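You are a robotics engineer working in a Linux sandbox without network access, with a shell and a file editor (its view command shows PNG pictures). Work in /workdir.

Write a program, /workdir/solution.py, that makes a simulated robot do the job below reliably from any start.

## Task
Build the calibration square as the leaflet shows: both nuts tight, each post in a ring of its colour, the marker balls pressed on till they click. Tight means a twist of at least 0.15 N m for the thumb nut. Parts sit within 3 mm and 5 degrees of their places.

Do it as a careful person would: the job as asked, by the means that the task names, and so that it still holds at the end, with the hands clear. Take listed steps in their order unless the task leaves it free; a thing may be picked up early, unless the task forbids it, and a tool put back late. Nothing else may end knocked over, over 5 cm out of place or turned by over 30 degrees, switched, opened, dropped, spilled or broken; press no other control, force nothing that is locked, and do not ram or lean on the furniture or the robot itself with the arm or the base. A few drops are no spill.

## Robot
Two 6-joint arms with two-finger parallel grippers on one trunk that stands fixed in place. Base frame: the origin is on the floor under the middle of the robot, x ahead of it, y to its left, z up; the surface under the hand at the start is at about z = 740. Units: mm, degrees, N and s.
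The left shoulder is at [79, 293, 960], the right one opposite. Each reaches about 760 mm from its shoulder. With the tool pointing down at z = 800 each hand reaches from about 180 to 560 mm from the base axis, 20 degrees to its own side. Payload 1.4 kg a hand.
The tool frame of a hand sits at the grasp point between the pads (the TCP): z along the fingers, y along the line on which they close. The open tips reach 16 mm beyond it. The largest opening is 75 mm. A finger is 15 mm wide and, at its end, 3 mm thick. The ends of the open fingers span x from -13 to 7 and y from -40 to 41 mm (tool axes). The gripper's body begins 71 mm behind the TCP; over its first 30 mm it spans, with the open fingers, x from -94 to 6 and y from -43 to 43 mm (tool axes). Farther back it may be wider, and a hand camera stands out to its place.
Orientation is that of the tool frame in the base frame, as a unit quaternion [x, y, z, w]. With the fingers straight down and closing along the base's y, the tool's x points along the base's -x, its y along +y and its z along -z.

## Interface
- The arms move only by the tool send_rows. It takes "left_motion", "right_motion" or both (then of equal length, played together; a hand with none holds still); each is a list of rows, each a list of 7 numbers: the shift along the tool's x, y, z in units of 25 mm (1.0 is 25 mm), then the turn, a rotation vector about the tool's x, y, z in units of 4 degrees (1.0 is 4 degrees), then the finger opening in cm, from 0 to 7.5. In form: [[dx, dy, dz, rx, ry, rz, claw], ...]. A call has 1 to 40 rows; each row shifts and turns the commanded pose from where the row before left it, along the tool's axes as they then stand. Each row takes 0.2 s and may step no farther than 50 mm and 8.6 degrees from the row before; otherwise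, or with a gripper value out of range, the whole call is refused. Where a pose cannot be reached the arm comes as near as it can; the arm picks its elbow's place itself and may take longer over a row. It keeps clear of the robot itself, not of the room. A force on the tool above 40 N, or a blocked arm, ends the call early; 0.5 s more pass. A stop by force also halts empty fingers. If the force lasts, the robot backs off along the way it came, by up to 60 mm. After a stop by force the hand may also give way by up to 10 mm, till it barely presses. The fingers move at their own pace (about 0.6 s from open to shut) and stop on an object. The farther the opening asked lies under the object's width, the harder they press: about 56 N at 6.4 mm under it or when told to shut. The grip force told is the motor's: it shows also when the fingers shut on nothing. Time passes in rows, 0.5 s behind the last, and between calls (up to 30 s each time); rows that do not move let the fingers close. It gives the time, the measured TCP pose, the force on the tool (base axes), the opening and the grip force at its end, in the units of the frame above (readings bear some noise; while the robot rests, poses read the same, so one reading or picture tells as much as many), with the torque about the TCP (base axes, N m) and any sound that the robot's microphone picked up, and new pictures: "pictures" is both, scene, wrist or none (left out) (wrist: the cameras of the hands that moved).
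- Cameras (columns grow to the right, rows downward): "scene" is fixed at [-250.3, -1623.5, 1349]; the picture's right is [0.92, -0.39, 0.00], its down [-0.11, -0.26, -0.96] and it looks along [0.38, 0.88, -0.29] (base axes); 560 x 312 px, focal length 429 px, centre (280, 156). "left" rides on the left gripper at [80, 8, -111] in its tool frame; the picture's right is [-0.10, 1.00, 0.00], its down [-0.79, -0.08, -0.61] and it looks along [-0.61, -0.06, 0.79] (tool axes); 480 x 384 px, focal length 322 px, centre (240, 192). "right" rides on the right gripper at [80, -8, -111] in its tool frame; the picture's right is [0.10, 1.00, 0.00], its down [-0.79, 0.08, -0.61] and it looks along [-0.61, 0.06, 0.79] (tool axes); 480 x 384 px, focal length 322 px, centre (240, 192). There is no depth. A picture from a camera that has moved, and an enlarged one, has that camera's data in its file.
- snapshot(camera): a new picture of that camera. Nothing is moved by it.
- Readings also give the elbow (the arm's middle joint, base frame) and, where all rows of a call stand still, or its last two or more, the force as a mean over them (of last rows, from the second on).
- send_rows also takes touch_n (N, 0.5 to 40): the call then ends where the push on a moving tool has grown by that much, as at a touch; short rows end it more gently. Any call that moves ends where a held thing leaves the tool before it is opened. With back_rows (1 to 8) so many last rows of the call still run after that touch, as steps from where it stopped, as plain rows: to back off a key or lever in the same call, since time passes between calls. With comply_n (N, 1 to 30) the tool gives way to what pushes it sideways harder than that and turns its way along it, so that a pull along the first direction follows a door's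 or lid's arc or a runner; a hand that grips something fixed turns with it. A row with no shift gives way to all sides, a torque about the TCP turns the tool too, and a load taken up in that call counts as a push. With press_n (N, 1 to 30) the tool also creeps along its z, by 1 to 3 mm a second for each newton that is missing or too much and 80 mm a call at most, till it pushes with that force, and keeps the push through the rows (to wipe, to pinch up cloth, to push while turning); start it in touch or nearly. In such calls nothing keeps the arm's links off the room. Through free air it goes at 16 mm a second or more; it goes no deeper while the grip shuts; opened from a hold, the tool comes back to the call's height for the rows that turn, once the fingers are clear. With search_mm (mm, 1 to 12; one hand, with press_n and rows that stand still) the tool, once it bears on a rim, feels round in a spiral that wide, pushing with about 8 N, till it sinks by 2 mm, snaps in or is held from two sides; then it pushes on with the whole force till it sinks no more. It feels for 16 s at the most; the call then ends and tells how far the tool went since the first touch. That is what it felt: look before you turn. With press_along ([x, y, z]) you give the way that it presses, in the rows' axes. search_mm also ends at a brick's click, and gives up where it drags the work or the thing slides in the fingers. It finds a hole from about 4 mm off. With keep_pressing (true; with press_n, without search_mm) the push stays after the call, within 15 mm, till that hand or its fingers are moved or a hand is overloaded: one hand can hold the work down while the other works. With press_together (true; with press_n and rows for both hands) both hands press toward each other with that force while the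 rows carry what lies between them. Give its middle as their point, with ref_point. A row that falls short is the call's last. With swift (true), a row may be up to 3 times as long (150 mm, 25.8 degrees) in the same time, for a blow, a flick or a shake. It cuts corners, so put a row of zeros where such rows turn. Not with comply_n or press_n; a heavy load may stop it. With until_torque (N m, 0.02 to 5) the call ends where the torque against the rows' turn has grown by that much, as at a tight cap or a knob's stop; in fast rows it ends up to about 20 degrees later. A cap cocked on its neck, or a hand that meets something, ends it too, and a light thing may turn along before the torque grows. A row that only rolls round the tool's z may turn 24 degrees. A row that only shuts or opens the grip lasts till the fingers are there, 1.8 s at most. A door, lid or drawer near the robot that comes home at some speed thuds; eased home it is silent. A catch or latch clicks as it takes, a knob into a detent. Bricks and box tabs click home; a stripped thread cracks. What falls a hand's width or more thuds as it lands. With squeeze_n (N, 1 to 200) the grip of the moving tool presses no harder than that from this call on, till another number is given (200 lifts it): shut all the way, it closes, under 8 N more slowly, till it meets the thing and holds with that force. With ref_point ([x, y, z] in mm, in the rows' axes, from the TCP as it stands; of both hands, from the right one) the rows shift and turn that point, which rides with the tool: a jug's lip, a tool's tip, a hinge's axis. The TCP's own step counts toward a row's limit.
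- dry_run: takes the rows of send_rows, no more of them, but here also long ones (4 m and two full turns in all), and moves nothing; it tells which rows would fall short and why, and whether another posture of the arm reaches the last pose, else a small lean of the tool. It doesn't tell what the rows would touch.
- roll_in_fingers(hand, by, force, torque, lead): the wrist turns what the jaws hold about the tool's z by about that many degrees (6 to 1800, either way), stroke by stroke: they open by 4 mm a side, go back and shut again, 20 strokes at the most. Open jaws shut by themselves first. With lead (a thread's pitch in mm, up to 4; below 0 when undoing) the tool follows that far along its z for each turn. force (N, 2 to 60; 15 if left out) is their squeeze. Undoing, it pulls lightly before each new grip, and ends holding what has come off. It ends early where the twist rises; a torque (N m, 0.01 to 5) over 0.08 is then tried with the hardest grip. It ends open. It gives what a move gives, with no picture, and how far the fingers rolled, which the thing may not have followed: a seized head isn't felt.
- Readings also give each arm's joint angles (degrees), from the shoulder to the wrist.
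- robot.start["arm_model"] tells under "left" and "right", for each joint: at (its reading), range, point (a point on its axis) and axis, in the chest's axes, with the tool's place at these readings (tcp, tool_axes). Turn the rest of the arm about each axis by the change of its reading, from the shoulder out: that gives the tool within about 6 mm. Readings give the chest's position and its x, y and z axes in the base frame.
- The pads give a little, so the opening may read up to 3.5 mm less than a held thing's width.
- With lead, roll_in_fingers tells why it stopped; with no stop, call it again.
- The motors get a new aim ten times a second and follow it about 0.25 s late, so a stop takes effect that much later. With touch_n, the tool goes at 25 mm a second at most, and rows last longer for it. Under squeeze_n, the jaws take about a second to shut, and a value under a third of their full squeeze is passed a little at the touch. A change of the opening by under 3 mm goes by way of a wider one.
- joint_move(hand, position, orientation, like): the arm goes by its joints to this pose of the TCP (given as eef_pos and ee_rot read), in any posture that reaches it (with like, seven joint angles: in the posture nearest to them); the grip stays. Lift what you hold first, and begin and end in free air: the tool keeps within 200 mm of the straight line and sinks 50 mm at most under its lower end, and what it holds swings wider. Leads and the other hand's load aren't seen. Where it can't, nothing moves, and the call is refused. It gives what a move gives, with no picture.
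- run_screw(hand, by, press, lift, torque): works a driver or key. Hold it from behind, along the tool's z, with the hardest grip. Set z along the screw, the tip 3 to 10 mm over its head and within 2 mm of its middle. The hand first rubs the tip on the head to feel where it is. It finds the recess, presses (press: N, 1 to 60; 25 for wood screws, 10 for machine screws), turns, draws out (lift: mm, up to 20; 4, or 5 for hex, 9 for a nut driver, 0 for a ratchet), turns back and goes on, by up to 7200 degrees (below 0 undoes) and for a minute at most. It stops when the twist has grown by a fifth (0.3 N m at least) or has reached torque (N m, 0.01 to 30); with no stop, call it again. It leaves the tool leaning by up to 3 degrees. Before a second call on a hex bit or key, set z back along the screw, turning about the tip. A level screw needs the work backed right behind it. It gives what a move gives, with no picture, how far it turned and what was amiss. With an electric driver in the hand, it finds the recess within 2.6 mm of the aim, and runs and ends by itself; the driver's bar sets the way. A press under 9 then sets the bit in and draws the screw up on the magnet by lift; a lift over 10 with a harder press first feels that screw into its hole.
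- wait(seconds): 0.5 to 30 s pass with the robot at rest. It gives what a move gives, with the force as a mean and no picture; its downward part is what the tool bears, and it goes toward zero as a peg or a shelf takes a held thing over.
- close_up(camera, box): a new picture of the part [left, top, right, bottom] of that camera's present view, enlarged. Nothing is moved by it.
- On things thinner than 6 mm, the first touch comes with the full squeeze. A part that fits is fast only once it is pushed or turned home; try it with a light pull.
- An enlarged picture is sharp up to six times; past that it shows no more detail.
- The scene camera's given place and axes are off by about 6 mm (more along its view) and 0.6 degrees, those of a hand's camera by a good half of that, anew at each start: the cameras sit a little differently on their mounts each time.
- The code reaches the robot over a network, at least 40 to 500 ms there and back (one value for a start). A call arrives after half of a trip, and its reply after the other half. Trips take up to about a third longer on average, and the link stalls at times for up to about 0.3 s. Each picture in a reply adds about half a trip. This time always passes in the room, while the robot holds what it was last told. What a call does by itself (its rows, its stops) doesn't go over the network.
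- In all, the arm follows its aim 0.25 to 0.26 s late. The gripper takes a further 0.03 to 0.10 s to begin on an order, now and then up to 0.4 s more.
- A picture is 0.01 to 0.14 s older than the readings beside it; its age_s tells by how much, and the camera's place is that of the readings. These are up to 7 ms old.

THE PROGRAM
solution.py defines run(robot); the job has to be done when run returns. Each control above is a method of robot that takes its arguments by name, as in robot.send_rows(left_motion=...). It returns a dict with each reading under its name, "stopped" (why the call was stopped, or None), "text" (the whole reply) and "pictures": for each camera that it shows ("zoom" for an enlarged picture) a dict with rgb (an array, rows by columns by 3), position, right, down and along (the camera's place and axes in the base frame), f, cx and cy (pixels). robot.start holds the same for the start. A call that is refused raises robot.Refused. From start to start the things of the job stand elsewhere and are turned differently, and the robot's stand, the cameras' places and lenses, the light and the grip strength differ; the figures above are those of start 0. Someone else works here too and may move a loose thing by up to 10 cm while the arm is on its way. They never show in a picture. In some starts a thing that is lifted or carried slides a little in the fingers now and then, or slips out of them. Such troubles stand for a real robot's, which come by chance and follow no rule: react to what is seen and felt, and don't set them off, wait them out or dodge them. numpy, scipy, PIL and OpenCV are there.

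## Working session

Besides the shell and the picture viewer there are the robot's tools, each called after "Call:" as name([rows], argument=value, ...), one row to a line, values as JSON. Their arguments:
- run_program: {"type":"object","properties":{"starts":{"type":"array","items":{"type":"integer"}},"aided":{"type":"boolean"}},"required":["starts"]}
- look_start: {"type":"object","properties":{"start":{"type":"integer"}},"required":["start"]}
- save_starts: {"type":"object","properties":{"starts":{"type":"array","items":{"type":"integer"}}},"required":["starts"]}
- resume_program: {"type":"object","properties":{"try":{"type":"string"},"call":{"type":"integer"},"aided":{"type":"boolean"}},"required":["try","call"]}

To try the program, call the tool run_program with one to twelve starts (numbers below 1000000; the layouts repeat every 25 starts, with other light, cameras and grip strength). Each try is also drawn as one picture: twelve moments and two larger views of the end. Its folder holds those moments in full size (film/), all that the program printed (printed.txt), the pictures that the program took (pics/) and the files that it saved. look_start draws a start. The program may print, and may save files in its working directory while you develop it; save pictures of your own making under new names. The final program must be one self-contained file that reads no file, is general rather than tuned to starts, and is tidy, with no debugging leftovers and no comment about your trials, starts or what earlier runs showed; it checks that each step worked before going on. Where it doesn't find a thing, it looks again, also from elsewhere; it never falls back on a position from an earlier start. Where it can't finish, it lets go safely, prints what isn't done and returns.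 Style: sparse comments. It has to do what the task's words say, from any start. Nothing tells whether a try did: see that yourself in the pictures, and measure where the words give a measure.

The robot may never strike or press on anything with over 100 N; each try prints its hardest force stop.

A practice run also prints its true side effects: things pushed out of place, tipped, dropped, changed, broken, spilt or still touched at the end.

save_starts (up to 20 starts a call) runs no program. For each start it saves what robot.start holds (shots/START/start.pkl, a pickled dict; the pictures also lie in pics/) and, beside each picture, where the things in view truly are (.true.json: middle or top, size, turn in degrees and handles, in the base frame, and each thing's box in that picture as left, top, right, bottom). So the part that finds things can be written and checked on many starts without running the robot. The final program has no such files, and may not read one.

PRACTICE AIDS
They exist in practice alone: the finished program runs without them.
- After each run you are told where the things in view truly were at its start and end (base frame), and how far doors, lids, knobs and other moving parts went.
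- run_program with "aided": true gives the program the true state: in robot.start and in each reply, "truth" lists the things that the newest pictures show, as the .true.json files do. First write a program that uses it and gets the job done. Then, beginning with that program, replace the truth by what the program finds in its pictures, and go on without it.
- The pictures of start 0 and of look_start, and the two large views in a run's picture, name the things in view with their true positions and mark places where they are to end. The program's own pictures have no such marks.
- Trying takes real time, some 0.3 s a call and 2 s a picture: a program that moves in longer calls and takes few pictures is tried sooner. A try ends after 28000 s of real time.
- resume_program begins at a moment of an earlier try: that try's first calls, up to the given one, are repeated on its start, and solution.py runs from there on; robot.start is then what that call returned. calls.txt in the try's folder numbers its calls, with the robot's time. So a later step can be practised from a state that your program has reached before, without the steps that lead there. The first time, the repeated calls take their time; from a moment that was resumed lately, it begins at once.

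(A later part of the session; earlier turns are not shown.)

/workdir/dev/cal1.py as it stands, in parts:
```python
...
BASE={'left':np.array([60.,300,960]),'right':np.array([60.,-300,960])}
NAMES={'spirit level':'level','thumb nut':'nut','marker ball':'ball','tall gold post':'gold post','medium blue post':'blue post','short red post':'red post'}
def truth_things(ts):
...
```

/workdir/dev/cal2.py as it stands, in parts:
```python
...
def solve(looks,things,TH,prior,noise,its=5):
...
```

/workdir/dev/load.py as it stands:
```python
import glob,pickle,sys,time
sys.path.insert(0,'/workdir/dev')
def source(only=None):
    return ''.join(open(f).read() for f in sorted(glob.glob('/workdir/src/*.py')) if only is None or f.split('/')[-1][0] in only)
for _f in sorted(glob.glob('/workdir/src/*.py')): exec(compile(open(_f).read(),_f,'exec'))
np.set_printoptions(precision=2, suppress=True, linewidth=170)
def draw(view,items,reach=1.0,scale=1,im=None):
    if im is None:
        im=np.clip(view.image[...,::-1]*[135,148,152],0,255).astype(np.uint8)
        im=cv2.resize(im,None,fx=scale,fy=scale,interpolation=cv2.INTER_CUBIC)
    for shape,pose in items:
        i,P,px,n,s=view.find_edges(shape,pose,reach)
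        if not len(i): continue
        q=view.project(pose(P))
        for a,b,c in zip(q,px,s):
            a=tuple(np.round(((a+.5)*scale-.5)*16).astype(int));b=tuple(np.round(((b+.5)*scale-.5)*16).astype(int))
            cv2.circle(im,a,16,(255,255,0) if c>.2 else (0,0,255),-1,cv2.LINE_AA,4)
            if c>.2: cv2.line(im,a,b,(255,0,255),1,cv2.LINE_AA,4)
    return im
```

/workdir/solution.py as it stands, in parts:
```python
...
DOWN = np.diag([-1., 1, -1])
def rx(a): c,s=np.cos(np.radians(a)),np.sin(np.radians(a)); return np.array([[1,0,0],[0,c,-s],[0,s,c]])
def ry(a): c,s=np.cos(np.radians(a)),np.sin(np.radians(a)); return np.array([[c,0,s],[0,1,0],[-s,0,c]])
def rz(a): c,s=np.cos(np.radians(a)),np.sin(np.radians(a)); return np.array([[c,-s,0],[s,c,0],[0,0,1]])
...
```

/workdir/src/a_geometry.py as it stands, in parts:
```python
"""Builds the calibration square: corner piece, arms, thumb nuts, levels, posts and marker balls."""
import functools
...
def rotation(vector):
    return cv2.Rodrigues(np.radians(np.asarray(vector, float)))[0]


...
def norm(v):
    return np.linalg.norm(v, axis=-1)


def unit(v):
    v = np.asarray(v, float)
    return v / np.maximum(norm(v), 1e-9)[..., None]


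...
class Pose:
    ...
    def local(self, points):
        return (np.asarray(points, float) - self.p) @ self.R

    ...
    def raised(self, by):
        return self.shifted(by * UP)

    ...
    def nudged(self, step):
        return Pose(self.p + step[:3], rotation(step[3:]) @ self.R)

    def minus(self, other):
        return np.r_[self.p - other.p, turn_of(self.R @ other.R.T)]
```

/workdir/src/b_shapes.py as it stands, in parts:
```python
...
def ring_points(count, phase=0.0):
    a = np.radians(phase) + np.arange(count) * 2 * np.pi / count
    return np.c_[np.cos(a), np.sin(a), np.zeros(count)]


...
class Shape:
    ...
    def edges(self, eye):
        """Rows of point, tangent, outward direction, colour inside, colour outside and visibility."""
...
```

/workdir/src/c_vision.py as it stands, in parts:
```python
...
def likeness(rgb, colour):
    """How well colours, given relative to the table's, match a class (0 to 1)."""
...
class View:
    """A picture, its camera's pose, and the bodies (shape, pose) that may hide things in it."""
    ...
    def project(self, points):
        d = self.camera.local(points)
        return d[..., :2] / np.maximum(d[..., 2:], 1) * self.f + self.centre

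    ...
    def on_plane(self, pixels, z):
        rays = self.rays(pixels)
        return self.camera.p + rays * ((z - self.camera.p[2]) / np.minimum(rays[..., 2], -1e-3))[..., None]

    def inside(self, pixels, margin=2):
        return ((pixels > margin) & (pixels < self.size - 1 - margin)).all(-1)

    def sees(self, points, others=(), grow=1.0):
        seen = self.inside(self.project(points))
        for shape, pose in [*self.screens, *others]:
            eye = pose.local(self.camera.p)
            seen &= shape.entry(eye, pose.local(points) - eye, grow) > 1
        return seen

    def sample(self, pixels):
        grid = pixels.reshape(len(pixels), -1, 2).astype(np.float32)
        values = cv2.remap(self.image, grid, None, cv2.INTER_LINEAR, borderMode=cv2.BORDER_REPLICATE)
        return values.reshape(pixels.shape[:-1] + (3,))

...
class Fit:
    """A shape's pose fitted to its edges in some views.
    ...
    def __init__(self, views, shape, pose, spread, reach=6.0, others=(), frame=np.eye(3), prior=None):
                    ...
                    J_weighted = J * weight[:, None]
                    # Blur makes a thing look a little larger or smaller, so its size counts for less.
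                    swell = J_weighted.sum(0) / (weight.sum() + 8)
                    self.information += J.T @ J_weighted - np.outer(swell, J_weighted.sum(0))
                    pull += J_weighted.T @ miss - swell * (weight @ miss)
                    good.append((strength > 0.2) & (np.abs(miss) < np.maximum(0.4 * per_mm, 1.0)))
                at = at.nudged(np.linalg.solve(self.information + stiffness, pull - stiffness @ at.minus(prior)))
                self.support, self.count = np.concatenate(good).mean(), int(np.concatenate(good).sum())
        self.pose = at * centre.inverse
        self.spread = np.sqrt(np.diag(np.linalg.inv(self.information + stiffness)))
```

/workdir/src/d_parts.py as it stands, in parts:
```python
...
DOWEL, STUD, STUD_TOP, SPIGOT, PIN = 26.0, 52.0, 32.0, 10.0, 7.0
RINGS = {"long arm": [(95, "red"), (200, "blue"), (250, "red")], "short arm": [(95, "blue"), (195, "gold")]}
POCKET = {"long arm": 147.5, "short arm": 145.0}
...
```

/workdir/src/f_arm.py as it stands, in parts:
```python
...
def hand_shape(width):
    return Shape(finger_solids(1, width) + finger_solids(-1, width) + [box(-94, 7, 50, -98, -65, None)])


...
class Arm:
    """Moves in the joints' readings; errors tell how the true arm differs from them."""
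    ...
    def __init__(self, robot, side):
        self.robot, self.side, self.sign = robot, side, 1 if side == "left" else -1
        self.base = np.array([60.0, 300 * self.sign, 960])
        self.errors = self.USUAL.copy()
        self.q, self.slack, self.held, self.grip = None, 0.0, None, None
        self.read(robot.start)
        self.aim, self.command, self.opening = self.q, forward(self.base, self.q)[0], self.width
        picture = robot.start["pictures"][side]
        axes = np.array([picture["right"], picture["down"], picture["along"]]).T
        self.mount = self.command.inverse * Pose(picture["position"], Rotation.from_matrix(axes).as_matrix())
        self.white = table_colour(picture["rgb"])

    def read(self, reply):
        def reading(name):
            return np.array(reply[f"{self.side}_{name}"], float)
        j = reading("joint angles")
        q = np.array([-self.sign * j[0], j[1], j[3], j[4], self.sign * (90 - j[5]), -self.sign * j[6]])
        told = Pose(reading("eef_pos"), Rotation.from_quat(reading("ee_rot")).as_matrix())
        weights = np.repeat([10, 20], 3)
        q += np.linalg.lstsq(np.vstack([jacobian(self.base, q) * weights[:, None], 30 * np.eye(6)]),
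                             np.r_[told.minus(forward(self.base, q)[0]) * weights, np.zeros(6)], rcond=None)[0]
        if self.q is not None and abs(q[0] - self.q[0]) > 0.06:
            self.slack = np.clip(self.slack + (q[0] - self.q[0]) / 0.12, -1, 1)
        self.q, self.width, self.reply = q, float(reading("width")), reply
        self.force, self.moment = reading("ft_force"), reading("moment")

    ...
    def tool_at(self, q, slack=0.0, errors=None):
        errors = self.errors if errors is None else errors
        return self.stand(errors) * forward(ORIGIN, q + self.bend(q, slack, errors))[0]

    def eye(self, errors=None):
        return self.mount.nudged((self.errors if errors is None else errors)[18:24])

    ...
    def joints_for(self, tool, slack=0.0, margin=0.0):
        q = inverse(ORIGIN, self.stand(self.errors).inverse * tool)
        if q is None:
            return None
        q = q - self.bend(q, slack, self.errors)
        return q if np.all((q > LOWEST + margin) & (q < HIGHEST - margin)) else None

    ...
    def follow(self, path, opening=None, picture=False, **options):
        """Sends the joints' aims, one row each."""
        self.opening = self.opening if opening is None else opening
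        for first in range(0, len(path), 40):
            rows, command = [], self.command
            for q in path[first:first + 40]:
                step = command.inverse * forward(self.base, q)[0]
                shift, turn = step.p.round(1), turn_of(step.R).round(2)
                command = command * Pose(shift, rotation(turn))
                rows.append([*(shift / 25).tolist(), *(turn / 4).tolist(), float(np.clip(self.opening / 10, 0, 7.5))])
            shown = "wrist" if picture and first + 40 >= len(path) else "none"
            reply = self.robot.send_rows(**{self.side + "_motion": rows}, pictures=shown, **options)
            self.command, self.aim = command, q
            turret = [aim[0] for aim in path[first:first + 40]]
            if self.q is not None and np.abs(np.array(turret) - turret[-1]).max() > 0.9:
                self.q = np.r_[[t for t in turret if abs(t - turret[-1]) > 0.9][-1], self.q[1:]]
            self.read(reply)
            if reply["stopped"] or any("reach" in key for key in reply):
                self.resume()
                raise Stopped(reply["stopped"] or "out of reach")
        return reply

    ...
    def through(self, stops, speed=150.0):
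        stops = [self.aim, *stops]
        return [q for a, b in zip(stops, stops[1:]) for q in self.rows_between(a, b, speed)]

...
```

```bash
cd /workdir && python - <<'EOF'
s=open('src/f_arm.py').read()
s=s.replace("""        self.q, self.slack, self.held, self.grip = None, 0.0, None, None
        self.read(robot.start)
""","""        self.held, self.grip = None, None
        self.read(robot.start)
        self.turret, self.slack = self.q[0], 0.0
""")
s=s.replace("""        if self.q is not None and abs(q[0] - self.q[0]) > 0.06:
            self.slack = np.clip(self.slack + (q[0] - self.q[0]) / 0.12, -1, 1)
""","")
s=s.replace("""            turret = [aim[0] for aim in path[first:first + 40]]
            if self.q is not None and np.abs(np.array(turret) - turret[-1]).max() > 0.9:
                self.q = np.r_[[t for t in turret if abs(t - turret[-1]) > 0.9][-1], self.q[1:]]
""","")
s=s.replace("""                command = command * Pose(shift, rotation(turn))
""","""                command = command * Pose(shift, rotation(turn))
                moved = np.clip(self.turret, q[0] - 0.35, q[0] + 0.35) - self.turret
                self.turret, self.slack = self.turret + moved, np.clip(self.slack + moved / 0.12, -1, 1)
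""")
open('src/f_arm.py','w').write(s)
EOF
cat > src/g_finding.py <<'EOF'


# ---------------------------------------------------------------- finding things

KIT = {"corner piece": 1, "long arm": 1, "short arm": 1, "nut": 2, "level": 2,
       "red post": 2, "blue post": 2, "gold post": 2, "ball": 6}


def ring_samples(x, colour):
    return [((x + 7.8 * c, 7.8 * s, DECK), colour) for c, s, _ in ring_points(4)]


# For each kind: the colour and place of a patch that gives it away, the patch's area, and points of known colour.
SIGNS = {
    "corner piece": ("gold", (0, 0, DECK), 270, ring_samples(0, "gold") + [
        (p, "steel") for a in (38, 65) for b in (-10, 10) for p in ((a, b, 10), (b, a, 10))]),
    **{kind: ("blue", (x, 0, DECK), 270, [s for ring in RINGS[kind] for s in ring_samples(*ring)] + [
        ((x, 0, DECK), "dark") for x in (39, 64, 115, 178)]) for kind, x in (("long arm", 200), ("short arm", 95))},
    "level": ("green", (0, 0, 9), 950, [((x, y, 10), "green") for x in (-19, -14, 14, 19) for y in (-5, 5)]),
    "nut": ("gold", (0, 0, 9.5), 600, [(p * 9 + 12 * UP, "gold") for p in ring_points(8)]),
    "ball": ("pale", (0, 0, 17.5), 340, [(p * 6 + 17.5 * UP, "pale") for p in ring_points(8)]),
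    **{colour + " post": (colour, (0, 0, (SPIGOT + top) / 2), 130 + 6 * (top - SPIGOT),
                          [((0, 0, z), colour) for z in np.linspace(SPIGOT, top - 10, 6)])
       for colour, top in POST_TOP.items()}}


class Thing:
    def __init__(self, kind, pose):
        self.kind, self.shape, self.pose = kind, SHAPES[kind], pose
        self.sightings, self.fixed = [], False

    @property
    def middle(self):
        return self.pose(self.shape.middle)


class Look(View):
    """A hand camera's picture with the arm's readings."""

    def __init__(self, arm, picture, others=()):
        super().__init__(picture, None, arm.white)
        self.arm, self.q, self.slack, self.width, self.others = arm, arm.q, arm.slack, arm.width, list(others)
        self.error = np.zeros(6)
        self.refresh()

    def camera_for(self, errors):
        return self.arm.tool_at(self.q, self.slack, errors) * self.arm.eye(errors)

    def refresh(self):
        self.camera = self.camera_for(self.arm.errors).nudged(self.error)
        self.tool = self.camera * self.arm.eye().inverse
        self.screens = [(hand_shape(round(self.width)), self.tool)] + self.others

    def patches(self, colour):
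        """Middles and areas (pixels) of the patches of a colour."""
        soft = cv2.GaussianBlur(self.image, (0, 0), 0.8)
        match = likeness(soft, colour) > 0.45
        if colour == "pale":
            match &= np.log((soft[..., 2] + 0.03) / (soft[..., 0] + 0.03)) > 0.08
            depth = cv2.distanceTransform(match.astype(np.uint8), cv2.DIST_L2, 5)
            rows, columns = np.nonzero((depth > 3.5) & (depth == ndimage.maximum_filter(depth, 13)))
            return [(np.array([c, r]), np.pi * depth[r, c] ** 2) for r, c in zip(rows, columns)]
        _, _, stats, middles = cv2.connectedComponentsWithStats(match.astype(np.uint8))
        return [(middle, area) for middle, area in zip(middles[1:], stats[1:, 4]) if area > 15]

    def guesses(self, kind):
        colour, anchor, usual, samples = SIGNS[kind]
        points, colours = np.array([p for p, _ in samples]) - anchor, np.array([c for _, c in samples])
        yaws = np.arange(0, SHAPES[kind].spin, 2.0) if SHAPES[kind].spin > 30 else [0]
        turned = np.array([points @ rz(yaw).T for yaw in yaws])
        for pixel, area in self.patches(colour):
            at = self.on_plane(pixel, TABLE + anchor[2])
            size = area * (self.camera.local(at)[2] / self.f) ** 2
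            if not (on_bench(at) and 0.3 * usual < size < 2.2 * usual):
                continue
            rgb = self.sample(self.project(at + turned))
            score = sum(likeness(rgb[:, colours == c], c).sum(1) for c in set(colours)) / len(points)
            best = np.argmax(ndimage.gaussian_filter1d(score, 1.5, mode="wrap"))
            if score[best] > 0.6:
                yield Pose(at, rz(yaws[best])) * Pose(-np.array(anchor))


def on_bench(p):
    return 150 < p[0] < 780 and -700 < p[1] < 560


def measure(looks, kind, pose, reach, others=(), loose=1.0):
    """The fit of a resting thing near a pose, or None if it isn't there."""
    shape = SHAPES[kind]
    spread = [2 * reach, 2 * reach, loose * (4 if shape.spin == 0 else 1.5), 0.7 * loose, 0.7 * loose,
              15 if shape.spin == 30 else 1.5 * reach]
    fit = Fit(looks, shape, pose, spread, reach, others)
    return fit if fit.support > 0.6 and fit.count >= 30 and fit.shown > 0.4 else None


def calibrate(arms, things, rounds=3):
    """Fits the arms' errors and the things' poses to all sightings."""
    count = len(Arm.USUAL)
    size = count * len(arms) + 6 * len(things)
    looks = {}
    for i, thing in enumerate(things):
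        for look, relative, information in thing.sightings:
            looks.setdefault(look, []).append((i, relative, information))
    for _ in range(rounds):
        H, g, solved = np.zeros((size, size)), np.zeros(size), []
        for k, arm in enumerate(arms):
            own = k * count + np.arange(count)
            H[own, own], g[own] = Arm.SPREAD ** -2, (Arm.USUAL - arm.errors) / Arm.SPREAD ** 2
        for i, thing in enumerate(things):
            own, off = count * len(arms) + 6 * i + np.arange(6), thing.pose.p[2] - TABLE
            lean = np.degrees(np.cross(UP, thing.pose.R[:, 2]))
            stiff = 1 / np.square([100, 100, 5 if thing.shape.spin == 0 else 0.1, 0.05, 0.05, 50])
            H[own, own], g[own] = stiff, -stiff * [0, 0, off, lean[0], lean[1], 0]
        for look, sightings in looks.items():
            arm, camera = look.arm, look.camera_for(look.arm.errors)
            slope = np.array([look.camera_for(arm.errors + e).minus(camera) for e in 0.01 * np.eye(count)]).T / 0.01
            both, A, b = np.kron(np.eye(2), camera.R), np.zeros((size + 6, size + 6)), np.zeros(size + 6)
            for i, relative, information in sightings:
                seen, known = camera * relative, things[i].pose * Pose(things[i].shape.middle)
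                miss = seen.minus(known)
                if things[i].shape.spin <= 30:
                    miss[3:] = np.degrees(np.cross(known.R[:, 2], seen.R[:, 2]))
                lever = np.eye(6)
                lever[:3, 3:] = np.radians(np.cross(np.eye(3), seen.p - camera.p)).T
                weight, left = both @ information @ both.T, miss + lever @ look.error
                weight = weight / (1 + left @ weight @ left / 25) ** 0.75
                used = np.r_[arms.index(arm) * count + np.arange(count), count * len(arms) + 6 * i + np.arange(6),
                             size + np.arange(6)]
                J = np.hstack([lever @ slope, -np.eye(6), lever])
                A[np.ix_(used, used)] += J.T @ weight @ J
                b[used] -= J.T @ weight @ miss
            own = np.linalg.inv(A[size:, size:] + np.diag(np.repeat([0.25, 0.07], 3) ** -2.0))
            H += A[:size, :size] - A[:size, size:] @ own @ A[size:, :size]
            g += b[:size] - A[:size, size:] @ own @ b[size:]
            solved.append((look, own @ b[size:], own @ A[size:, :size]))
        step = np.linalg.solve(H, g)
        for k, arm in enumerate(arms):
            arm.errors = arm.errors + step[k * count:(k + 1) * count]
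        for thing, move in zip(things, step[count * len(arms):].reshape(-1, 6)):
            centre = Pose(thing.shape.middle)
            thing.pose = (thing.pose * centre).nudged(move) * centre.inverse
        for look, alone, coupled in solved:
            look.error = alone - coupled @ step


def add_sighting(thing, look, fit):
    both = np.kron(np.eye(2), look.camera.R)
    relative = look.camera.inverse * fit.pose * Pose(thing.shape.middle)
    thing.sightings.append((look, relative, both.T @ fit.information @ both))


def spot(look, things, reach):
    """Finds things in a picture, and adds them or their sightings to the list."""
    look.refresh()
    for kind in KIT:
        known = [thing for thing in things if thing.kind == kind]
        starts = [t.pose for t in known if len(t.sightings) > 1 and look.sees(t.middle[None])[0]]
        for pose in starts + list(look.guesses(kind)):
            middle = pose(SHAPES[kind].middle)
            if any(norm(t.middle - middle) < 12 and t.sightings and t.sightings[-1][0] is look for t in known):
                continue
            fit = measure([look], kind, pose, reach, loose=reach / 2)
            if fit:
                middle = fit.pose(SHAPES[kind].middle)
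                ray = unit(middle - look.camera.p)
                gaps = [norm(np.cross(t.middle - middle, ray)) + 0.3 * norm(t.middle - middle) for t in known]
                if not gaps or min(gaps) > 4 * reach:
                    known.append(Thing(kind, fit.pose))
                    things.append(known[-1])
                    gaps.append(0)
                thing = known[np.argmin(gaps)]
                if not (thing.sightings and thing.sightings[-1][0] is look):
                    add_sighting(thing, look, fit)
EOF
python - <<'EOF'
s=open('/workdir/src/c_vision.py').read()
s=s.replace("""        self.pose = at * centre.inverse
        self.spread""","""        self.pose = at * centre.inverse
        self.shown = len(np.concatenate(good)) / sum(shape.edges(self.pose.local(view.camera.p))[5].sum()
                                                     for view in views) if self.count else 0.0
        self.spread""")
open('/workdir/src/c_vision.py','w').write(s)
EOF
cat > dev/build.py <<'EOF'
import sys;sys.path.insert(0,'/workdir/dev')
import glob
src=''.join(open(f).read() for f in sorted(glob.glob('/workdir/src/*.py')))
for t in sys.argv[1:]: src+='\n\n'+open(f'/workdir/dev/{t}.py').read()
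open('/workdir/solution.py','w').write(src)
print(len(src.splitlines()),'lines')
EOF
cat > dev/rec.py <<'EOF'
import pickle, os, time
class Recorder:
    def __init__(self, robot):
        self.robot, self.start, self.Refused, self.log = robot, robot.start, robot.Refused, []
        self.keep('start', {}, robot.start)
    def keep(self, name, args, r):
        r = dict(r); r.pop('arm_model', None)
        r['pictures'] = {k: {**p, 'rgb': None, 'sum': int(p['rgb'].astype(np.int64).sum())} for k, p in r.get('pictures', {}).items()}
        self.log.append((name, args, r))
    def __getattr__(self, name):
        def call(**args):
            r = getattr(self.robot, name)(**args); self.keep(name, args, r); return r
        return call
    def save(self): pickle.dump(self.log, open('log.pkl', 'wb'))
EOF
cat > dev/t_survey.py <<'EOF'
SURVEY = [(330, 380, 960, 5, 15, 0), (340, 280, 950, -5, 18, 0), (340, 160, 950, -15, 12, 8), (330, 30, 940, -25, 15, 0),
          (340, 60, 920, -75, 10, 0), (300, 250, 920, -100, 15, -10), (440, 300, 930, -85, 10, 10), (470, 120, 930, -30, 0, -15),
          (450, -20, 920, 20, 5, 0), (330, 80, 910, 55, 15, 0), (300, 250, 930, 70, 10, 12), (430, 330, 900, 15, -12, 0)]
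def run(robot):
    robot = Recorder(robot)
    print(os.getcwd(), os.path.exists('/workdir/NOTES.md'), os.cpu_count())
    arms = [Arm(robot, 'left'), Arm(robot, 'right')]
    for arm in arms:
        s = arm.sign
        for x, y, z, yaw, pitch, lean in SURVEY:
            q = arm.joints_for(Pose((x, y * s, z), rz(yaw * s) @ ry(pitch) @ rx(lean * s) @ DOWN))
            arm.follow(arm.through([q], 220) + [q], 0, picture=True)
        arm.follow(arm.through([arm.joints_for(Pose((280, 440 * s, 1000), DOWN))], 220))
    robot.save()
EOF
cd dev && python - <<'EOF'
from load import *
exec(open('t_survey.py').read())
class R: start=pickle.load(open('/workdir/shots/0/start.pkl','rb'))
arm=Arm(R,'left')
for x, y, z, yaw, pitch, lean in SURVEY:
    P=Pose((x, y, z), rz(yaw) @ ry(pitch) @ rx(lean) @ DOWN);print(arm.joints_for(P),(P*arm.mount).p)
for st in range(20):
    r=pickle.load(open(f'/workdir/shots/{st}/start.pkl','rb'));print(r['left_eef_pos'],r['right_eef_pos'],end=';')
EOF
```

```text
None [ 279.89  383.91 1087.41]
None [ 298.04  291.97 1079.83]
None [ 283.9   167.62 1074.71]
None [ 288.56   58.44 1067.41]
[-45.87  39.92  66.37  82.29  -4.37  28.86] [ 332.33  120.57 1042.6 ]
[-28.5   10.92 111.51  72.23 -10.67  68.94] [ 335.62  294.88 1044.4 ]
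[-11.64  20.03  95.41  57.45 -12.52  74.95] [ 423.76  359.34 1052.37]
None [ 418.23  192.05 1034.34]
None [ 380.5   -36.5  1036.86]
[-25.06  21.23  99.3   62.03  15.57 -79.7 ] [ 294.79   44.13 1037.41]
[  1.04  11.79 106.88  76.49   5.05 -67.3 ] [ 293.21  187.97 1051.92]
[ 4.84 22.42 95.11 50.45 -2.17 -9.92] [329.32 311.58 991.01]
[355.5, 173.5, 958.6] [279.8, -437.6, 1013.4];[271.8, 17.3, 990.6] [200.0, -517.5, 958.5];[306.1, 130.4, 989.7] [259.8, -463.5, 957.3];[358.3, 169.7, 959.4] [259.2, -470.3, 956.7];[311.7, 115.5, 959.1] [308.0, -125.8, 1000.4];[273.8, -4.8, 960.5] [288.7, -311.4, 958.1];[273.3, 16.9, 959.8] [219.6, -608.8, 959.9];[298.8, 151.2, 994.2] [270.5, -453.3, 957.6];[314.8, 233.8, 958.7] [298.7, -405.9, 955.0];[304.5, 129.7, 958.8] [263.0, -458.6, 996.5];[321.8, 84.2, 959.4] [349.4, -182.5, 958.6];[314.8, 239.9, 990.2] [289.5, -422.4, 1002.5];[301.2, 142.3, 1019.3] [277.0, -440.4, 956.5];[305.2, 127.7, 958.6] [252.9, -480.7, 956.7];[318.1, 106.0, 958.6] [256.9, -475.6, 957.3];[272.3, -1.3, 988.7] [324.0, -289.2, 1005.7];[271.4, 26.0, 982.3] [331.5, -213.2, 958.6];[302.3, 139.7, 985.5] [275.0, -447.4, 956.9];[285.6, 428.2, 955.4] [349.6, -233.3, 1004.5];[266.9, 53.1, 987.9] [219.9, -507.9, 977.1];
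```

```bash
cd /workdir/dev && cat > surv_opt.py <<'EOF'
from load import *
class R: start=pickle.load(open('/workdir/shots/0/start.pkl','rb'))
arm=Arm(R,'left');rng=np.random.default_rng(1)
pic=R.start['pictures']['left'];H=hand_shape(0);HC=np.vstack([H.corners,WRIST_SHAPE.corners])
G=np.array([(x,y,750) for x in range(200,721,40) for y in range(-160,601,40)],float)
GW=np.where(G[:,1]<-60,.5,1)*np.where(G[:,0]>660,.6,1)
LM=np.c_[rng.uniform(220,620,16),rng.uniform(-150,450,16),np.full(16,755)]
n=25;C=[]
while len(C)<700:
    P=Pose((rng.uniform(230,520),rng.uniform(-100,520),rng.uniform(890,980)),rz(rng.uniform(-140,110))@ry(rng.uniform(-25,35))@rx(rng.uniform(-25,25))@DOWN)
    q=arm.joints_for(P,margin=2)
    if q is None: continue
    q=(q/2).round()*2;P=arm.tool_at(q);c=P(HC)
    if c[:,2].min()<882 or c[:,0].max()>545 or c[:,0].min()<175 or np.hypot(c[:,0]-60,c[:,1]-300).min()<130: continue
    cam=P*arm.mount;v=View(pic,cam,[1,1,1],[(H,P)])
    def vis(X): return v.sees(X,grow=5)&v.inside(v.project(X),15)&(norm(X-cam.p)<480)&(cam.local(X)[:,2]>0)
    s=np.array([(arm.tool_at(q,0,arm.errors+e)*arm.eye(arm.errors+e)).minus(cam) for e in .01*np.eye(n)]).T/.01
    size=n+32;A=np.zeros((size+6,size+6))
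    for i in np.flatnonzero(vis(LM)):
        lev=np.c_[np.eye(3),np.radians(np.cross(np.eye(3),LM[i]-cam.p)).T];ray=unit(LM[i]-cam.p)
        W=(np.eye(3)-np.outer(ray,ray))/(.3*norm(LM[i]-cam.p)/322)**2
        J=np.zeros((3,size+6));J[:,:n]=lev@s;J[:2,n+2*i:n+2*i+2]=-np.eye(2);J[:,-6:]=lev;A+=J.T@W@J
    own=np.linalg.inv(A[size:,size:]+np.diag(np.repeat([.25,.07],3)**-2.))
    C.append((q,vis(G)*np.clip(1.6-norm(G-cam.p)/450,0,1),A[:size,:size]-A[:size,size:]@own@A[size:,:size]))
T=[]
while len(T)<30:
    P=Pose((rng.uniform(250,560),rng.uniform(-100,400),765),rz(rng.uniform(-130,100))@ry(rng.uniform(-25,5))@DOWN)
    q=arm.joints_for(P);q1=arm.joints_for(P.raised(50))
    if q is None or q1 is None: continue
    def f(e):
        cam=arm.tool_at(q1,0,e)*arm.eye(e);d=cam.R@((arm.tool_at(q1)*arm.eye()).local(P.p));t=arm.tool_at(q,0,e)
        return np.r_[cam.p+d*(765-cam.p[2])/d[2]-t.p,t.R[:2,2]*40]
    T.append(np.array([f(arm.errors+e)-f(arm.errors) for e in .01*np.eye(n)]).T/.01)
T=np.array(T);H0=np.diag(np.r_[Arm.SPREAD**-2,np.full(32,1e-4)]);TT=np.einsum('kij,kil->jl',T,T)/len(T)
def cost(I,show=False):
    cov=np.linalg.inv(H0+sum(C[i][2] for i in I))[:n,:n];c=sum(C[i][1] for i in I)
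    if show: print(np.sqrt(np.einsum('kij,jl,kil->i',T,cov,T)/len(T)),np.sqrt(np.diag(cov)));print(c.reshape(14,20).round().astype(int))
    return (TT*cov).sum()+25*(GW*np.exp(-c*1.0)).mean()
I=list(range(12))
for it in range(4):
    for k in range(len(I)):
        I[k]=min(range(len(C)),key=lambda j:cost(I[:k]+[j]+I[k+1:]) if j not in I[:k]+I[k+1:] else 1e9)
print(cost(I,True))
Q=np.array([C[i][0] for i in I]);import itertools
o=list(range(len(Q)));d=lambda o:sum(np.abs((a-b)*[2,1,1,1,1,1]).max() for a,b in zip(np.vstack([[15,10,90,80,0,15],Q[o]]),np.vstack([Q[o],[15,10,90,80,0,15]])))
for it in range(20000):
    a,b=sorted(rng.integers(0,len(Q)+1,2));p=o[:a]+o[a:b][::-1]+o[b:]
    if d(p)<d(o)+rng.exponential(20*(1-it/20000)+1e-9): o=p
print(Q[o].astype(int).tolist());print(np.array([arm.tool_at(q).p for q in Q[o]]).round())
EOF
export OMP_NUM_THREADS=1; time python surv_opt.py
```

```text
[0.42 0.41 0.98 0.09 0.07] [ 0.3   0.32  0.24  0.24  0.06  0.3   0.01  0.17  0.23  0.2   0.17  0.13 10.82  5.84  1.75  0.09  0.16  0.01  0.54  0.74  0.86  0.07  0.1   0.3   0.04]
[[1 1 1 2 2 2 2 2 2 2 2 2 2 1 2 2 2 2 1 1]
 [1 1 1 2 2 2 3 1 1 2 2 2 2 2 2 3 2 2 2 1]
 [1 1 2 2 2 3 4 2 2 2 2 2 3 3 3 3 3 2 2 1]
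 [1 1 3 3 4 4 4 3 2 2 2 2 2 2 3 2 2 2 2 1]
 [1 1 3 4 4 3 4 4 4 3 3 3 2 4 3 2 2 2 2 2]
 [1 1 3 3 4 4 3 4 4 3 2 2 2 4 3 2 2 2 2 2]
 [1 2 2 3 3 4 3 4 4 3 2 2 2 3 3 2 2 2 2 2]
 [1 1 1 2 2 3 3 4 4 4 2 2 2 3 3 2 2 2 2 2]
 [1 1 1 2 2 2 3 3 4 3 3 2 2 3 3 3 2 2 2 2]
 [1 1 1 2 2 2 2 4 2 2 2 2 2 3 4 2 1 2 2 1]
 [1 1 1 1 2 2 3 2 2 2 2 3 2 3 3 3 3 2 2 2]
 [1 1 1 1 1 2 2 2 2 2 3 2 2 2 2 3 3 2 1 1]
 [1 1 1 1 1 1 1 1 1 1 1 1 1 1 1 2 1 1 1 1]
 [0 0 1 1 1 1 1 1 1 1 1 1 1 1 1 1 1 1 1 1]]
4.944798100594234
[[28, 14, 106, 70, 0, -16], [14, 16, 118, 42, 40, -70], [6, -4, 124, 50, 28, -100], [16, 24, 86, 66, 0, -78], [-12, 18, 114, 72, 28, -36], [-54, 42, 62, 70, -20, -100], [-36, -4, 128, 30, 4, 34], [-32, 42, 62, 80, -12, 20], [-26, 40, 68, 62, 16, 32], [8, 26, 90, 44, -28, 98], [24, 10, 106, 54, -14, 92], [24, 36, 74, 68, 24, 80]]
[[280. 403. 916.]
 [390. 241. 911.]
 [354. 215. 956.]
 [441. 365. 933.]
 [241. 160. 914.]
 [355. -78. 909.]
 [317. 130. 902.]
 [417. 135. 924.]
 [449.  85. 899.]
 [494. 477. 956.]
 [347. 517. 944.]
 [460. 447. 902.]]
real	0m8.849s
user	0m8.490s
sys	0m0.332s
```

```bash
cd /workdir && cat > dev/t_survey.py <<'EOF'
SURVEY = np.array([[28, 14, 106, 70, 0, -16], [14, 16, 118, 42, 40, -70], [6, -4, 124, 50, 28, -100], [16, 24, 86, 66, 0, -78], [-12, 18, 114, 72, 28, -36], [-54, 42, 62, 70, -20, -100], [-36, -4, 128, 30, 4, 34], [-32, 42, 62, 80, -12, 20], [-26, 40, 68, 62, 16, 32], [8, 26, 90, 44, -28, 98], [24, 10, 106, 54, -14, 92], [24, 36, 74, 68, 24, 80]], float)
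PARK = np.array([35, 2, 95, 80, 0, 0.])
def run(robot):
    robot = Recorder(robot)
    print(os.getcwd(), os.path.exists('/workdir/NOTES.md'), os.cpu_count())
    arms = [Arm(robot, 'left'), Arm(robot, 'right')]
    def mir(arm, q): return q * [arm.sign, 1, 1, 1, arm.sign, arm.sign]
    for arm in arms: arm.follow(arm.through([mir(arm, PARK)], 220), 0)
    for arm in arms:
        for q in SURVEY:
            q = mir(arm, q)
            arm.follow(arm.through([q], 220) + [q], 0, picture=True)
        arm.follow(arm.through([mir(arm, PARK)], 220))
    robot.save()
EOF
python dev/build.py rec t_survey
```

```text
871 lines
```

Call:
run_program(starts=[0,1,4,6,13,17])

```text
start 0: the program ran to its end; ended at 93 s after 28 calls; force stops 0; side effects: none; picture: runs/015_start0/film.png
truly, at the start (base frame, mm): corner piece middle [492.0, 277.0, 756.0], turned 17.0 degrees; long arm middle [500.0, 22.0, 750.0], turned -102.0 degrees; short arm middle [341.0, -32.0, 750.0], turned 16.0 degrees; spirit level middle [265.0, 81.0, 749.0], turned 169.0 degrees; spirit level middle [393.0, 75.0, 749.0], turned 126.0 degrees; tall gold post middle [517.0, -332.0, 786.0], turned -92.0 degrees; short red post middle [277.0, -243.0, 759.0], turned -102.0 degrees; medium blue post middle [471.0, -376.0, 775.0], turned -92.0 degrees; short red post middle [462.0, -218.0, 759.0], turned 11.0 degrees; tall gold post middle [516.0, -377.0, 786.0], turned -92.0 degrees; thumb nut middle [356.0, 304.0, 747.0], turned -133.0 degrees; thumb nut middle [337.0, 100.0, 747.0], turned -24.0 degrees; marker ball middle [342.0, -501.0, 754.0], turned 94.0 degrees; marker ball middle [531.0, -142.0, 754.0], turned 34.0 degrees; marker ball middle [304.0, -189.0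, 754.0], turned -112.0 degrees; marker ball middle [493.0, -454.0, 754.0], turned 28.0 degrees
truly, at the end (base frame, mm): corner piece middle [492.0, 277.0, 756.0], turned 17.0 degrees; long arm middle [500.0, 22.0, 750.0], turned -102.0 degrees; short arm middle [341.0, -32.0, 750.0], turned 16.0 degrees; spirit level middle [265.0, 81.0, 749.0], turned 169.0 degrees; spirit level middle [393.0, 75.0, 749.0], turned 126.0 degrees; tall gold post middle [517.0, -332.0, 786.0], turned -92.0 degrees; short red post middle [277.0, -243.0, 759.0], turned -102.0 degrees; medium blue post middle [471.0, -376.0, 775.0], turned -92.0 degrees; short red post middle [462.0, -218.0, 759.0], turned 11.0 degrees; medium blue post middle [519.0, -287.0, 775.0], turned -92.0 degrees; tall gold post middle [516.0, -377.0, 786.0], turned -92.0 degrees; thumb nut middle [356.0, 304.0, 747.0], turned -133.0 degrees; thumb nut middle [337.0, 100.0, 747.0], turned -24.0 degrees; marker ball middle [342.0, -501.0, 754.0], turned 94.0 degrees; marker ball middle [531.0, -142.0, 754.0], turned 34.0 degrees; marker ball middle [335.0, -135.0, 754.0], turned 72.0 degrees
/workdir/runs/015_start0 True 2

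start 1: the program ran to its end; ended at 99 s after 28 calls; force stops 0; side effects: none; picture: runs/015_start1/film.png
truly, at the start (base frame, mm): corner piece middle [264.0, -315.0, 756.0], turned -108.0 degrees; long arm middle [490.0, -200.0, 750.0], turned -90.0 degrees; short arm middle [325.0, 90.0, 750.0], turned -79.0 degrees; spirit level middle [407.0, 67.0, 749.0], turned -63.0 degrees; spirit level middle [546.0, 158.0, 749.0], turned -19.0 degrees; tall gold post middle [510.0, -414.0, 786.0], turned -88.0 degrees; short red post middle [573.0, -341.0, 759.0], turned -95.0 degrees; medium blue post middle [466.0, -460.0, 775.0], turned -88.0 degrees; short red post middle [414.0, -512.0, 759.0], turned -146.0 degrees; medium blue post middle [509.0, -369.0, 775.0], turned -88.0 degrees; tall gold post middle [511.0, -459.0, 786.0], turned -88.0 degrees; thumb nut middle [534.0, 32.0, 747.0], turned 139.0 degrees; thumb nut middle [312.0, 261.0, 747.0], turned -159.0 degrees; marker ball middle [544.0, -192.0, 754.0], turned 179.0 degrees; marker ball middle [277.0, -474.0, 754.0], turned 100.0 degrees; marker ball middle [412.0, -205.0, 754.0], turned -35.0 degrees
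truly, at the end (base frame, mm): corner piece middle [264.0, -315.0, 756.0], turned -108.0 degrees; long arm middle [490.0, -200.0, 750.0], turned -90.0 degrees; short arm middle [325.0, 90.0, 750.0], turned -79.0 degrees; spirit level middle [407.0, 67.0, 749.0], turned -63.0 degrees; spirit level middle [546.0, 158.0, 749.0], turned -19.0 degrees; tall gold post middle [510.0, -414.0, 786.0], turned -88.0 degrees; short red post middle [573.0, -341.0, 759.0], turned -95.0 degrees; medium blue post middle [466.0, -460.0, 775.0], turned -88.0 degrees; short red post middle [414.0, -512.0, 759.0], turned -146.0 degrees; medium blue post middle [509.0, -369.0, 775.0], turned -88.0 degrees; tall gold post middle [511.0, -459.0, 786.0], turned -88.0 degrees; thumb nut middle [534.0, 32.0, 747.0], turned 139.0 degrees; thumb nut middle [312.0, 261.0, 747.0], turned -159.0 degrees; marker ball middle [544.0, -192.0, 754.0], turned 179.0 degrees; marker ball middle [277.0, -474.0, 754.0], turned 100.0 degrees; marker ball middle [412.0, -205.0, 754.0], turned -35.0 degrees
/workdir/runs/015_start1 True 2

start 4: the program ran to its end; ended at 95 s after 28 calls; force stops 0; side effects: none; picture: runs/015_start4/film.png
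truly, at the start (base frame, mm): corner piece middle [377.0, 9.0, 756.0], turned 109.0 degrees; long arm middle [560.0, -12.0, 750.0], turned -109.0 degrees; short arm middle [364.0, 200.0, 750.0], turned -172.0 degrees; spirit level middle [309.0, 116.0, 749.0], turned -121.0 degrees; spirit level middle [532.0, 162.0, 749.0], turned -111.0 degrees; tall gold post middle [592.0, -288.0, 786.0], turned -88.0 degrees; medium blue post middle [549.0, -335.0, 775.0], turned -88.0 degrees; short red post middle [454.0, -350.0, 767.0], turned -144.0 degrees; medium blue post middle [590.0, -243.0, 775.0], turned -88.0 degrees; tall gold post middle [594.0, -333.0, 786.0], turned -88.0 degrees; thumb nut middle [607.0, 295.0, 747.0], turned 137.0 degrees; thumb nut middle [297.0, 310.0, 747.0], turned -82.0 degrees; marker ball middle [523.0, -403.0, 754.0], turned 61.0 degrees; marker ball middle [349.0, -189.0, 754.0], turned 20.0 degrees; marker ball middle [431.0, -215.0, 751.0], turned 166.0 degrees; marker ball middle [415.0, -91.0, 754.0], turned -81.0 degrees
truly, at the end (base frame, mm): corner piece middle [377.0, 9.0, 756.0], turned 109.0 degrees; long arm middle [560.0, -12.0, 750.0], turned -109.0 degrees; short arm middle [364.0, 200.0, 750.0], turned -172.0 degrees; spirit level middle [309.0, 116.0, 749.0], turned -121.0 degrees; spirit level middle [532.0, 162.0, 749.0], turned -111.0 degrees; tall gold post middle [592.0, -288.0, 786.0], turned -88.0 degrees; short red post middle [646.0, -377.0, 759.0], turned 97.0 degrees; medium blue post middle [549.0, -335.0, 775.0], turned -88.0 degrees; short red post middle [454.0, -350.0, 767.0], turned -144.0 degrees; medium blue post middle [590.0, -243.0, 775.0], turned -88.0 degrees; tall gold post middle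 [594.0, -333.0, 786.0], turned -88.0 degrees; thumb nut middle [607.0, 295.0, 747.0], turned 137.0 degrees; thumb nut middle [297.0, 310.0, 747.0], turned -82.0 degrees; marker ball middle [523.0, -403.0, 754.0], turned 61.0 degrees; marker ball middle [349.0, -189.0, 754.0], turned 20.0 degrees; marker ball middle [431.0, -215.0, 751.0], turned 166.0 degrees
/workdir/runs/015_start4 True 2

start 6: the program ran to its end; ended at 95 s after 28 calls; force stops 0; side effects: none; picture: runs/015_start6/film.png
truly, at the start (base frame, mm): corner piece middle [432.0, -89.0, 756.0], turned -10.0 degrees; long arm middle [509.0, -228.0, 750.0], turned 159.0 degrees; short arm middle [306.0, 145.0, 750.0], turned -104.0 degrees; spirit level middle [406.0, 14.0, 749.0], turned -131.0 degrees; spirit level middle [316.0, -98.0, 749.0], turned 92.0 degrees; tall gold post middle [557.0, -445.0, 786.0], turned -83.0 degrees; short red post middle [469.0, 9.0, 759.0], turned -52.0 degrees; medium blue post middle [518.0, -495.0, 775.0], turned -83.0 degrees; short red post middle [619.0, -389.0, 759.0], turned 1.0 degrees; medium blue post middle [552.0, -400.0, 775.0], turned -83.0 degrees; tall gold post middle [563.0, -490.0, 786.0], turned -83.0 degrees; thumb nut middle [537.0, 21.0, 747.0], turned 8.0 degrees; thumb nut middle [518.0, 126.0, 747.0], turned -148.0 degrees; marker ball middle [313.0, -288.0, 754.0], turned 56.0 degrees; marker ball middle [321.0, -225.0, 754.0], turned 87.0 degrees; marker ball middle [663.0, -476.0, 754.0], turned 63.0 degrees
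truly, at the end (base frame, mm): corner piece middle [432.0, -89.0, 756.0], turned -10.0 degrees; long arm middle [509.0, -228.0, 750.0], turned 159.0 degrees; short arm middle [306.0, 145.0, 750.0], turned -104.0 degrees; spirit level middle [406.0, 14.0, 749.0], turned -131.0 degrees; spirit level middle [316.0, -98.0, 749.0], turned 92.0 degrees; tall gold post middle [557.0, -445.0, 786.0], turned -83.0 degrees; short red post middle [469.0, 9.0, 759.0], turned -52.0 degrees; medium blue post middle [518.0, -495.0, 775.0], turned -83.0 degrees; short red post middle [619.0, -389.0, 759.0], turned 1.0 degrees; medium blue post middle [552.0, -400.0, 775.0], turned -83.0 degrees; tall gold post middle [563.0, -490.0, 786.0], turned -83.0 degrees; thumb nut middle [537.0, 21.0, 747.0], turned 8.0 degrees; thumb nut middle [518.0, 126.0, 747.0], turned -148.0 degrees; marker ball middle [313.0, -288.0, 754.0], turned 56.0 degrees; marker ball middle [321.0, -225.0, 754.0], turned 87.0 degrees; marker ball middle [663.0, -476.0, 754.0], turned 63.0 degrees
/workdir/runs/015_start6 True 2

start 13: the program ran to its end; ended at 100 s after 28 calls; force stops 0; side effects: none; picture: runs/015_start13/film.png
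truly, at the start (base frame, mm): corner piece middle [277.0, -136.0, 756.0], turned -128.0 degrees; long arm middle [540.0, -71.0, 750.0], turned -75.0 degrees; short arm middle [475.0, 217.0, 750.0], turned -146.0 degrees; spirit level middle [455.0, -25.0, 749.0], turned -66.0 degrees; spirit level middle [416.0, 360.0, 749.0], turned 161.0 degrees; tall gold post middle [534.0, -316.0, 786.0], turned -88.0 degrees; short red post middle [434.0, -164.0, 759.0], turned 176.0 degrees; medium blue post middle [491.0, -362.0, 775.0], turned -88.0 degrees; short red post middle [419.0, -373.0, 767.0], turned 31.0 degrees; tall gold post middle [536.0, -361.0, 786.0], turned -88.0 degrees; thumb nut middle [494.0, 337.0, 747.0], turned 54.0 degrees; thumb nut middle [235.0, 100.0, 747.0], turned 119.0 degrees; marker ball middle [607.0, -297.0, 754.0], turned -159.0 degrees; marker ball middle [399.0, 30.0, 754.0], turned -101.0 degrees; marker ball middle [456.0, -329.0, 762.0], turned -74.0 degrees; marker ball middle [355.0, 14.0, 754.0], turned 123.0 degrees
truly, at the end (base frame, mm): corner piece middle [277.0, -136.0, 756.0], turned -128.0 degrees; long arm middle [540.0, -71.0, 750.0], turned -75.0 degrees; short arm middle [475.0, 217.0, 750.0], turned -146.0 degrees; spirit level middle [455.0, -25.0, 749.0], turned -66.0 degrees; spirit level middle [416.0, 360.0, 749.0], turned 161.0 degrees; tall gold post middle [534.0, -316.0, 786.0], turned -88.0 degrees; short red post middle [434.0, -164.0, 759.0], turned 176.0 degrees; medium blue post middle [491.0, -362.0, 775.0], turned -88.0 degrees; short red post middle [419.0, -373.0, 767.0], turned 31.0 degrees; medium blue post middle [533.0, -271.0, 775.0], turned -88.0 degrees; tall gold post middle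 [536.0, -361.0, 786.0], turned -88.0 degrees; thumb nut middle [494.0, 337.0, 747.0], turned 54.0 degrees; thumb nut middle [235.0, 100.0, 747.0], turned 119.0 degrees; marker ball middle [607.0, -297.0, 754.0], turned -159.0 degrees; marker ball middle [399.0, 30.0, 754.0], turned -101.0 degrees; marker ball middle [456.0, -329.0, 762.0], turned -74.0 degrees
/workdir/runs/015_start13 True 2

start 17: the program ran to its end; ended at 105 s after 28 calls; force stops 0; side effects: none; picture: runs/015_start17/film.png
truly, at the start (base frame, mm): corner piece middle [531.0, 185.0, 756.0], turned 152.0 degrees; long arm middle [696.0, 16.0, 750.0], turned -96.0 degrees; short arm middle [673.0, 352.0, 750.0], turned -87.0 degrees; spirit level middle [453.0, 352.0, 749.0], turned -53.0 degrees; spirit level middle [420.0, 206.0, 749.0], turned 36.0 degrees; tall gold post middle [537.0, -167.0, 786.0], turned -62.0 degrees; short red post middle [392.0, -366.0, 759.0], turned 136.0 degrees; medium blue post middle [519.0, -228.0, 775.0], turned -62.0 degrees; short red post middle [708.0, -371.0, 759.0], turned 39.0 degrees; medium blue post middle [516.0, -128.0, 775.0], turned -62.0 degrees; tall gold post middle [559.0, -207.0, 786.0], turned -62.0 degrees; thumb nut middle [467.0, 435.0, 747.0], turned -118.0 degrees; thumb nut middle [595.0, 93.0, 747.0], turned -98.0 degrees; marker ball middle [511.0, 94.0, 754.0], turned 83.0 degrees; marker ball middle [656.0, -168.0, 754.0], turned 126.0 degrees; marker ball middle [431.0, 8.0, 754.0], turned -38.0 degrees
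truly, at the end (base frame, mm): corner piece middle [531.0, 185.0, 756.0], turned 152.0 degrees; long arm middle [696.0, 16.0, 750.0], turned -96.0 degrees; short arm middle [673.0, 352.0, 750.0], turned -87.0 degrees; spirit level middle [453.0, 352.0, 749.0], turned -53.0 degrees; spirit level middle [420.0, 206.0, 749.0], turned 36.0 degrees; tall gold post middle [537.0, -167.0, 786.0], turned -62.0 degrees; short red post middle [392.0, -366.0, 759.0], turned 136.0 degrees; medium blue post middle [519.0, -228.0, 775.0], turned -62.0 degrees; short red post middle [708.0, -371.0, 759.0], turned 39.0 degrees; medium blue post middle [516.0, -128.0, 775.0], turned -62.0 degrees; tall gold post middle [559.0, -207.0, 786.0], turned -62.0 degrees; thumb nut middle [467.0, 435.0, 747.0], turned -118.0 degrees; thumb nut middle [595.0, 93.0, 747.0], turned -98.0 degrees; marker ball middle [511.0, 94.0, 754.0], turned 83.0 degrees; marker ball middle [656.0, -168.0, 754.0], turned 126.0 degrees; marker ball middle [431.0, 8.0, 754.0], turned -38.0 degrees
/workdir/runs/015_start17 True 2
```

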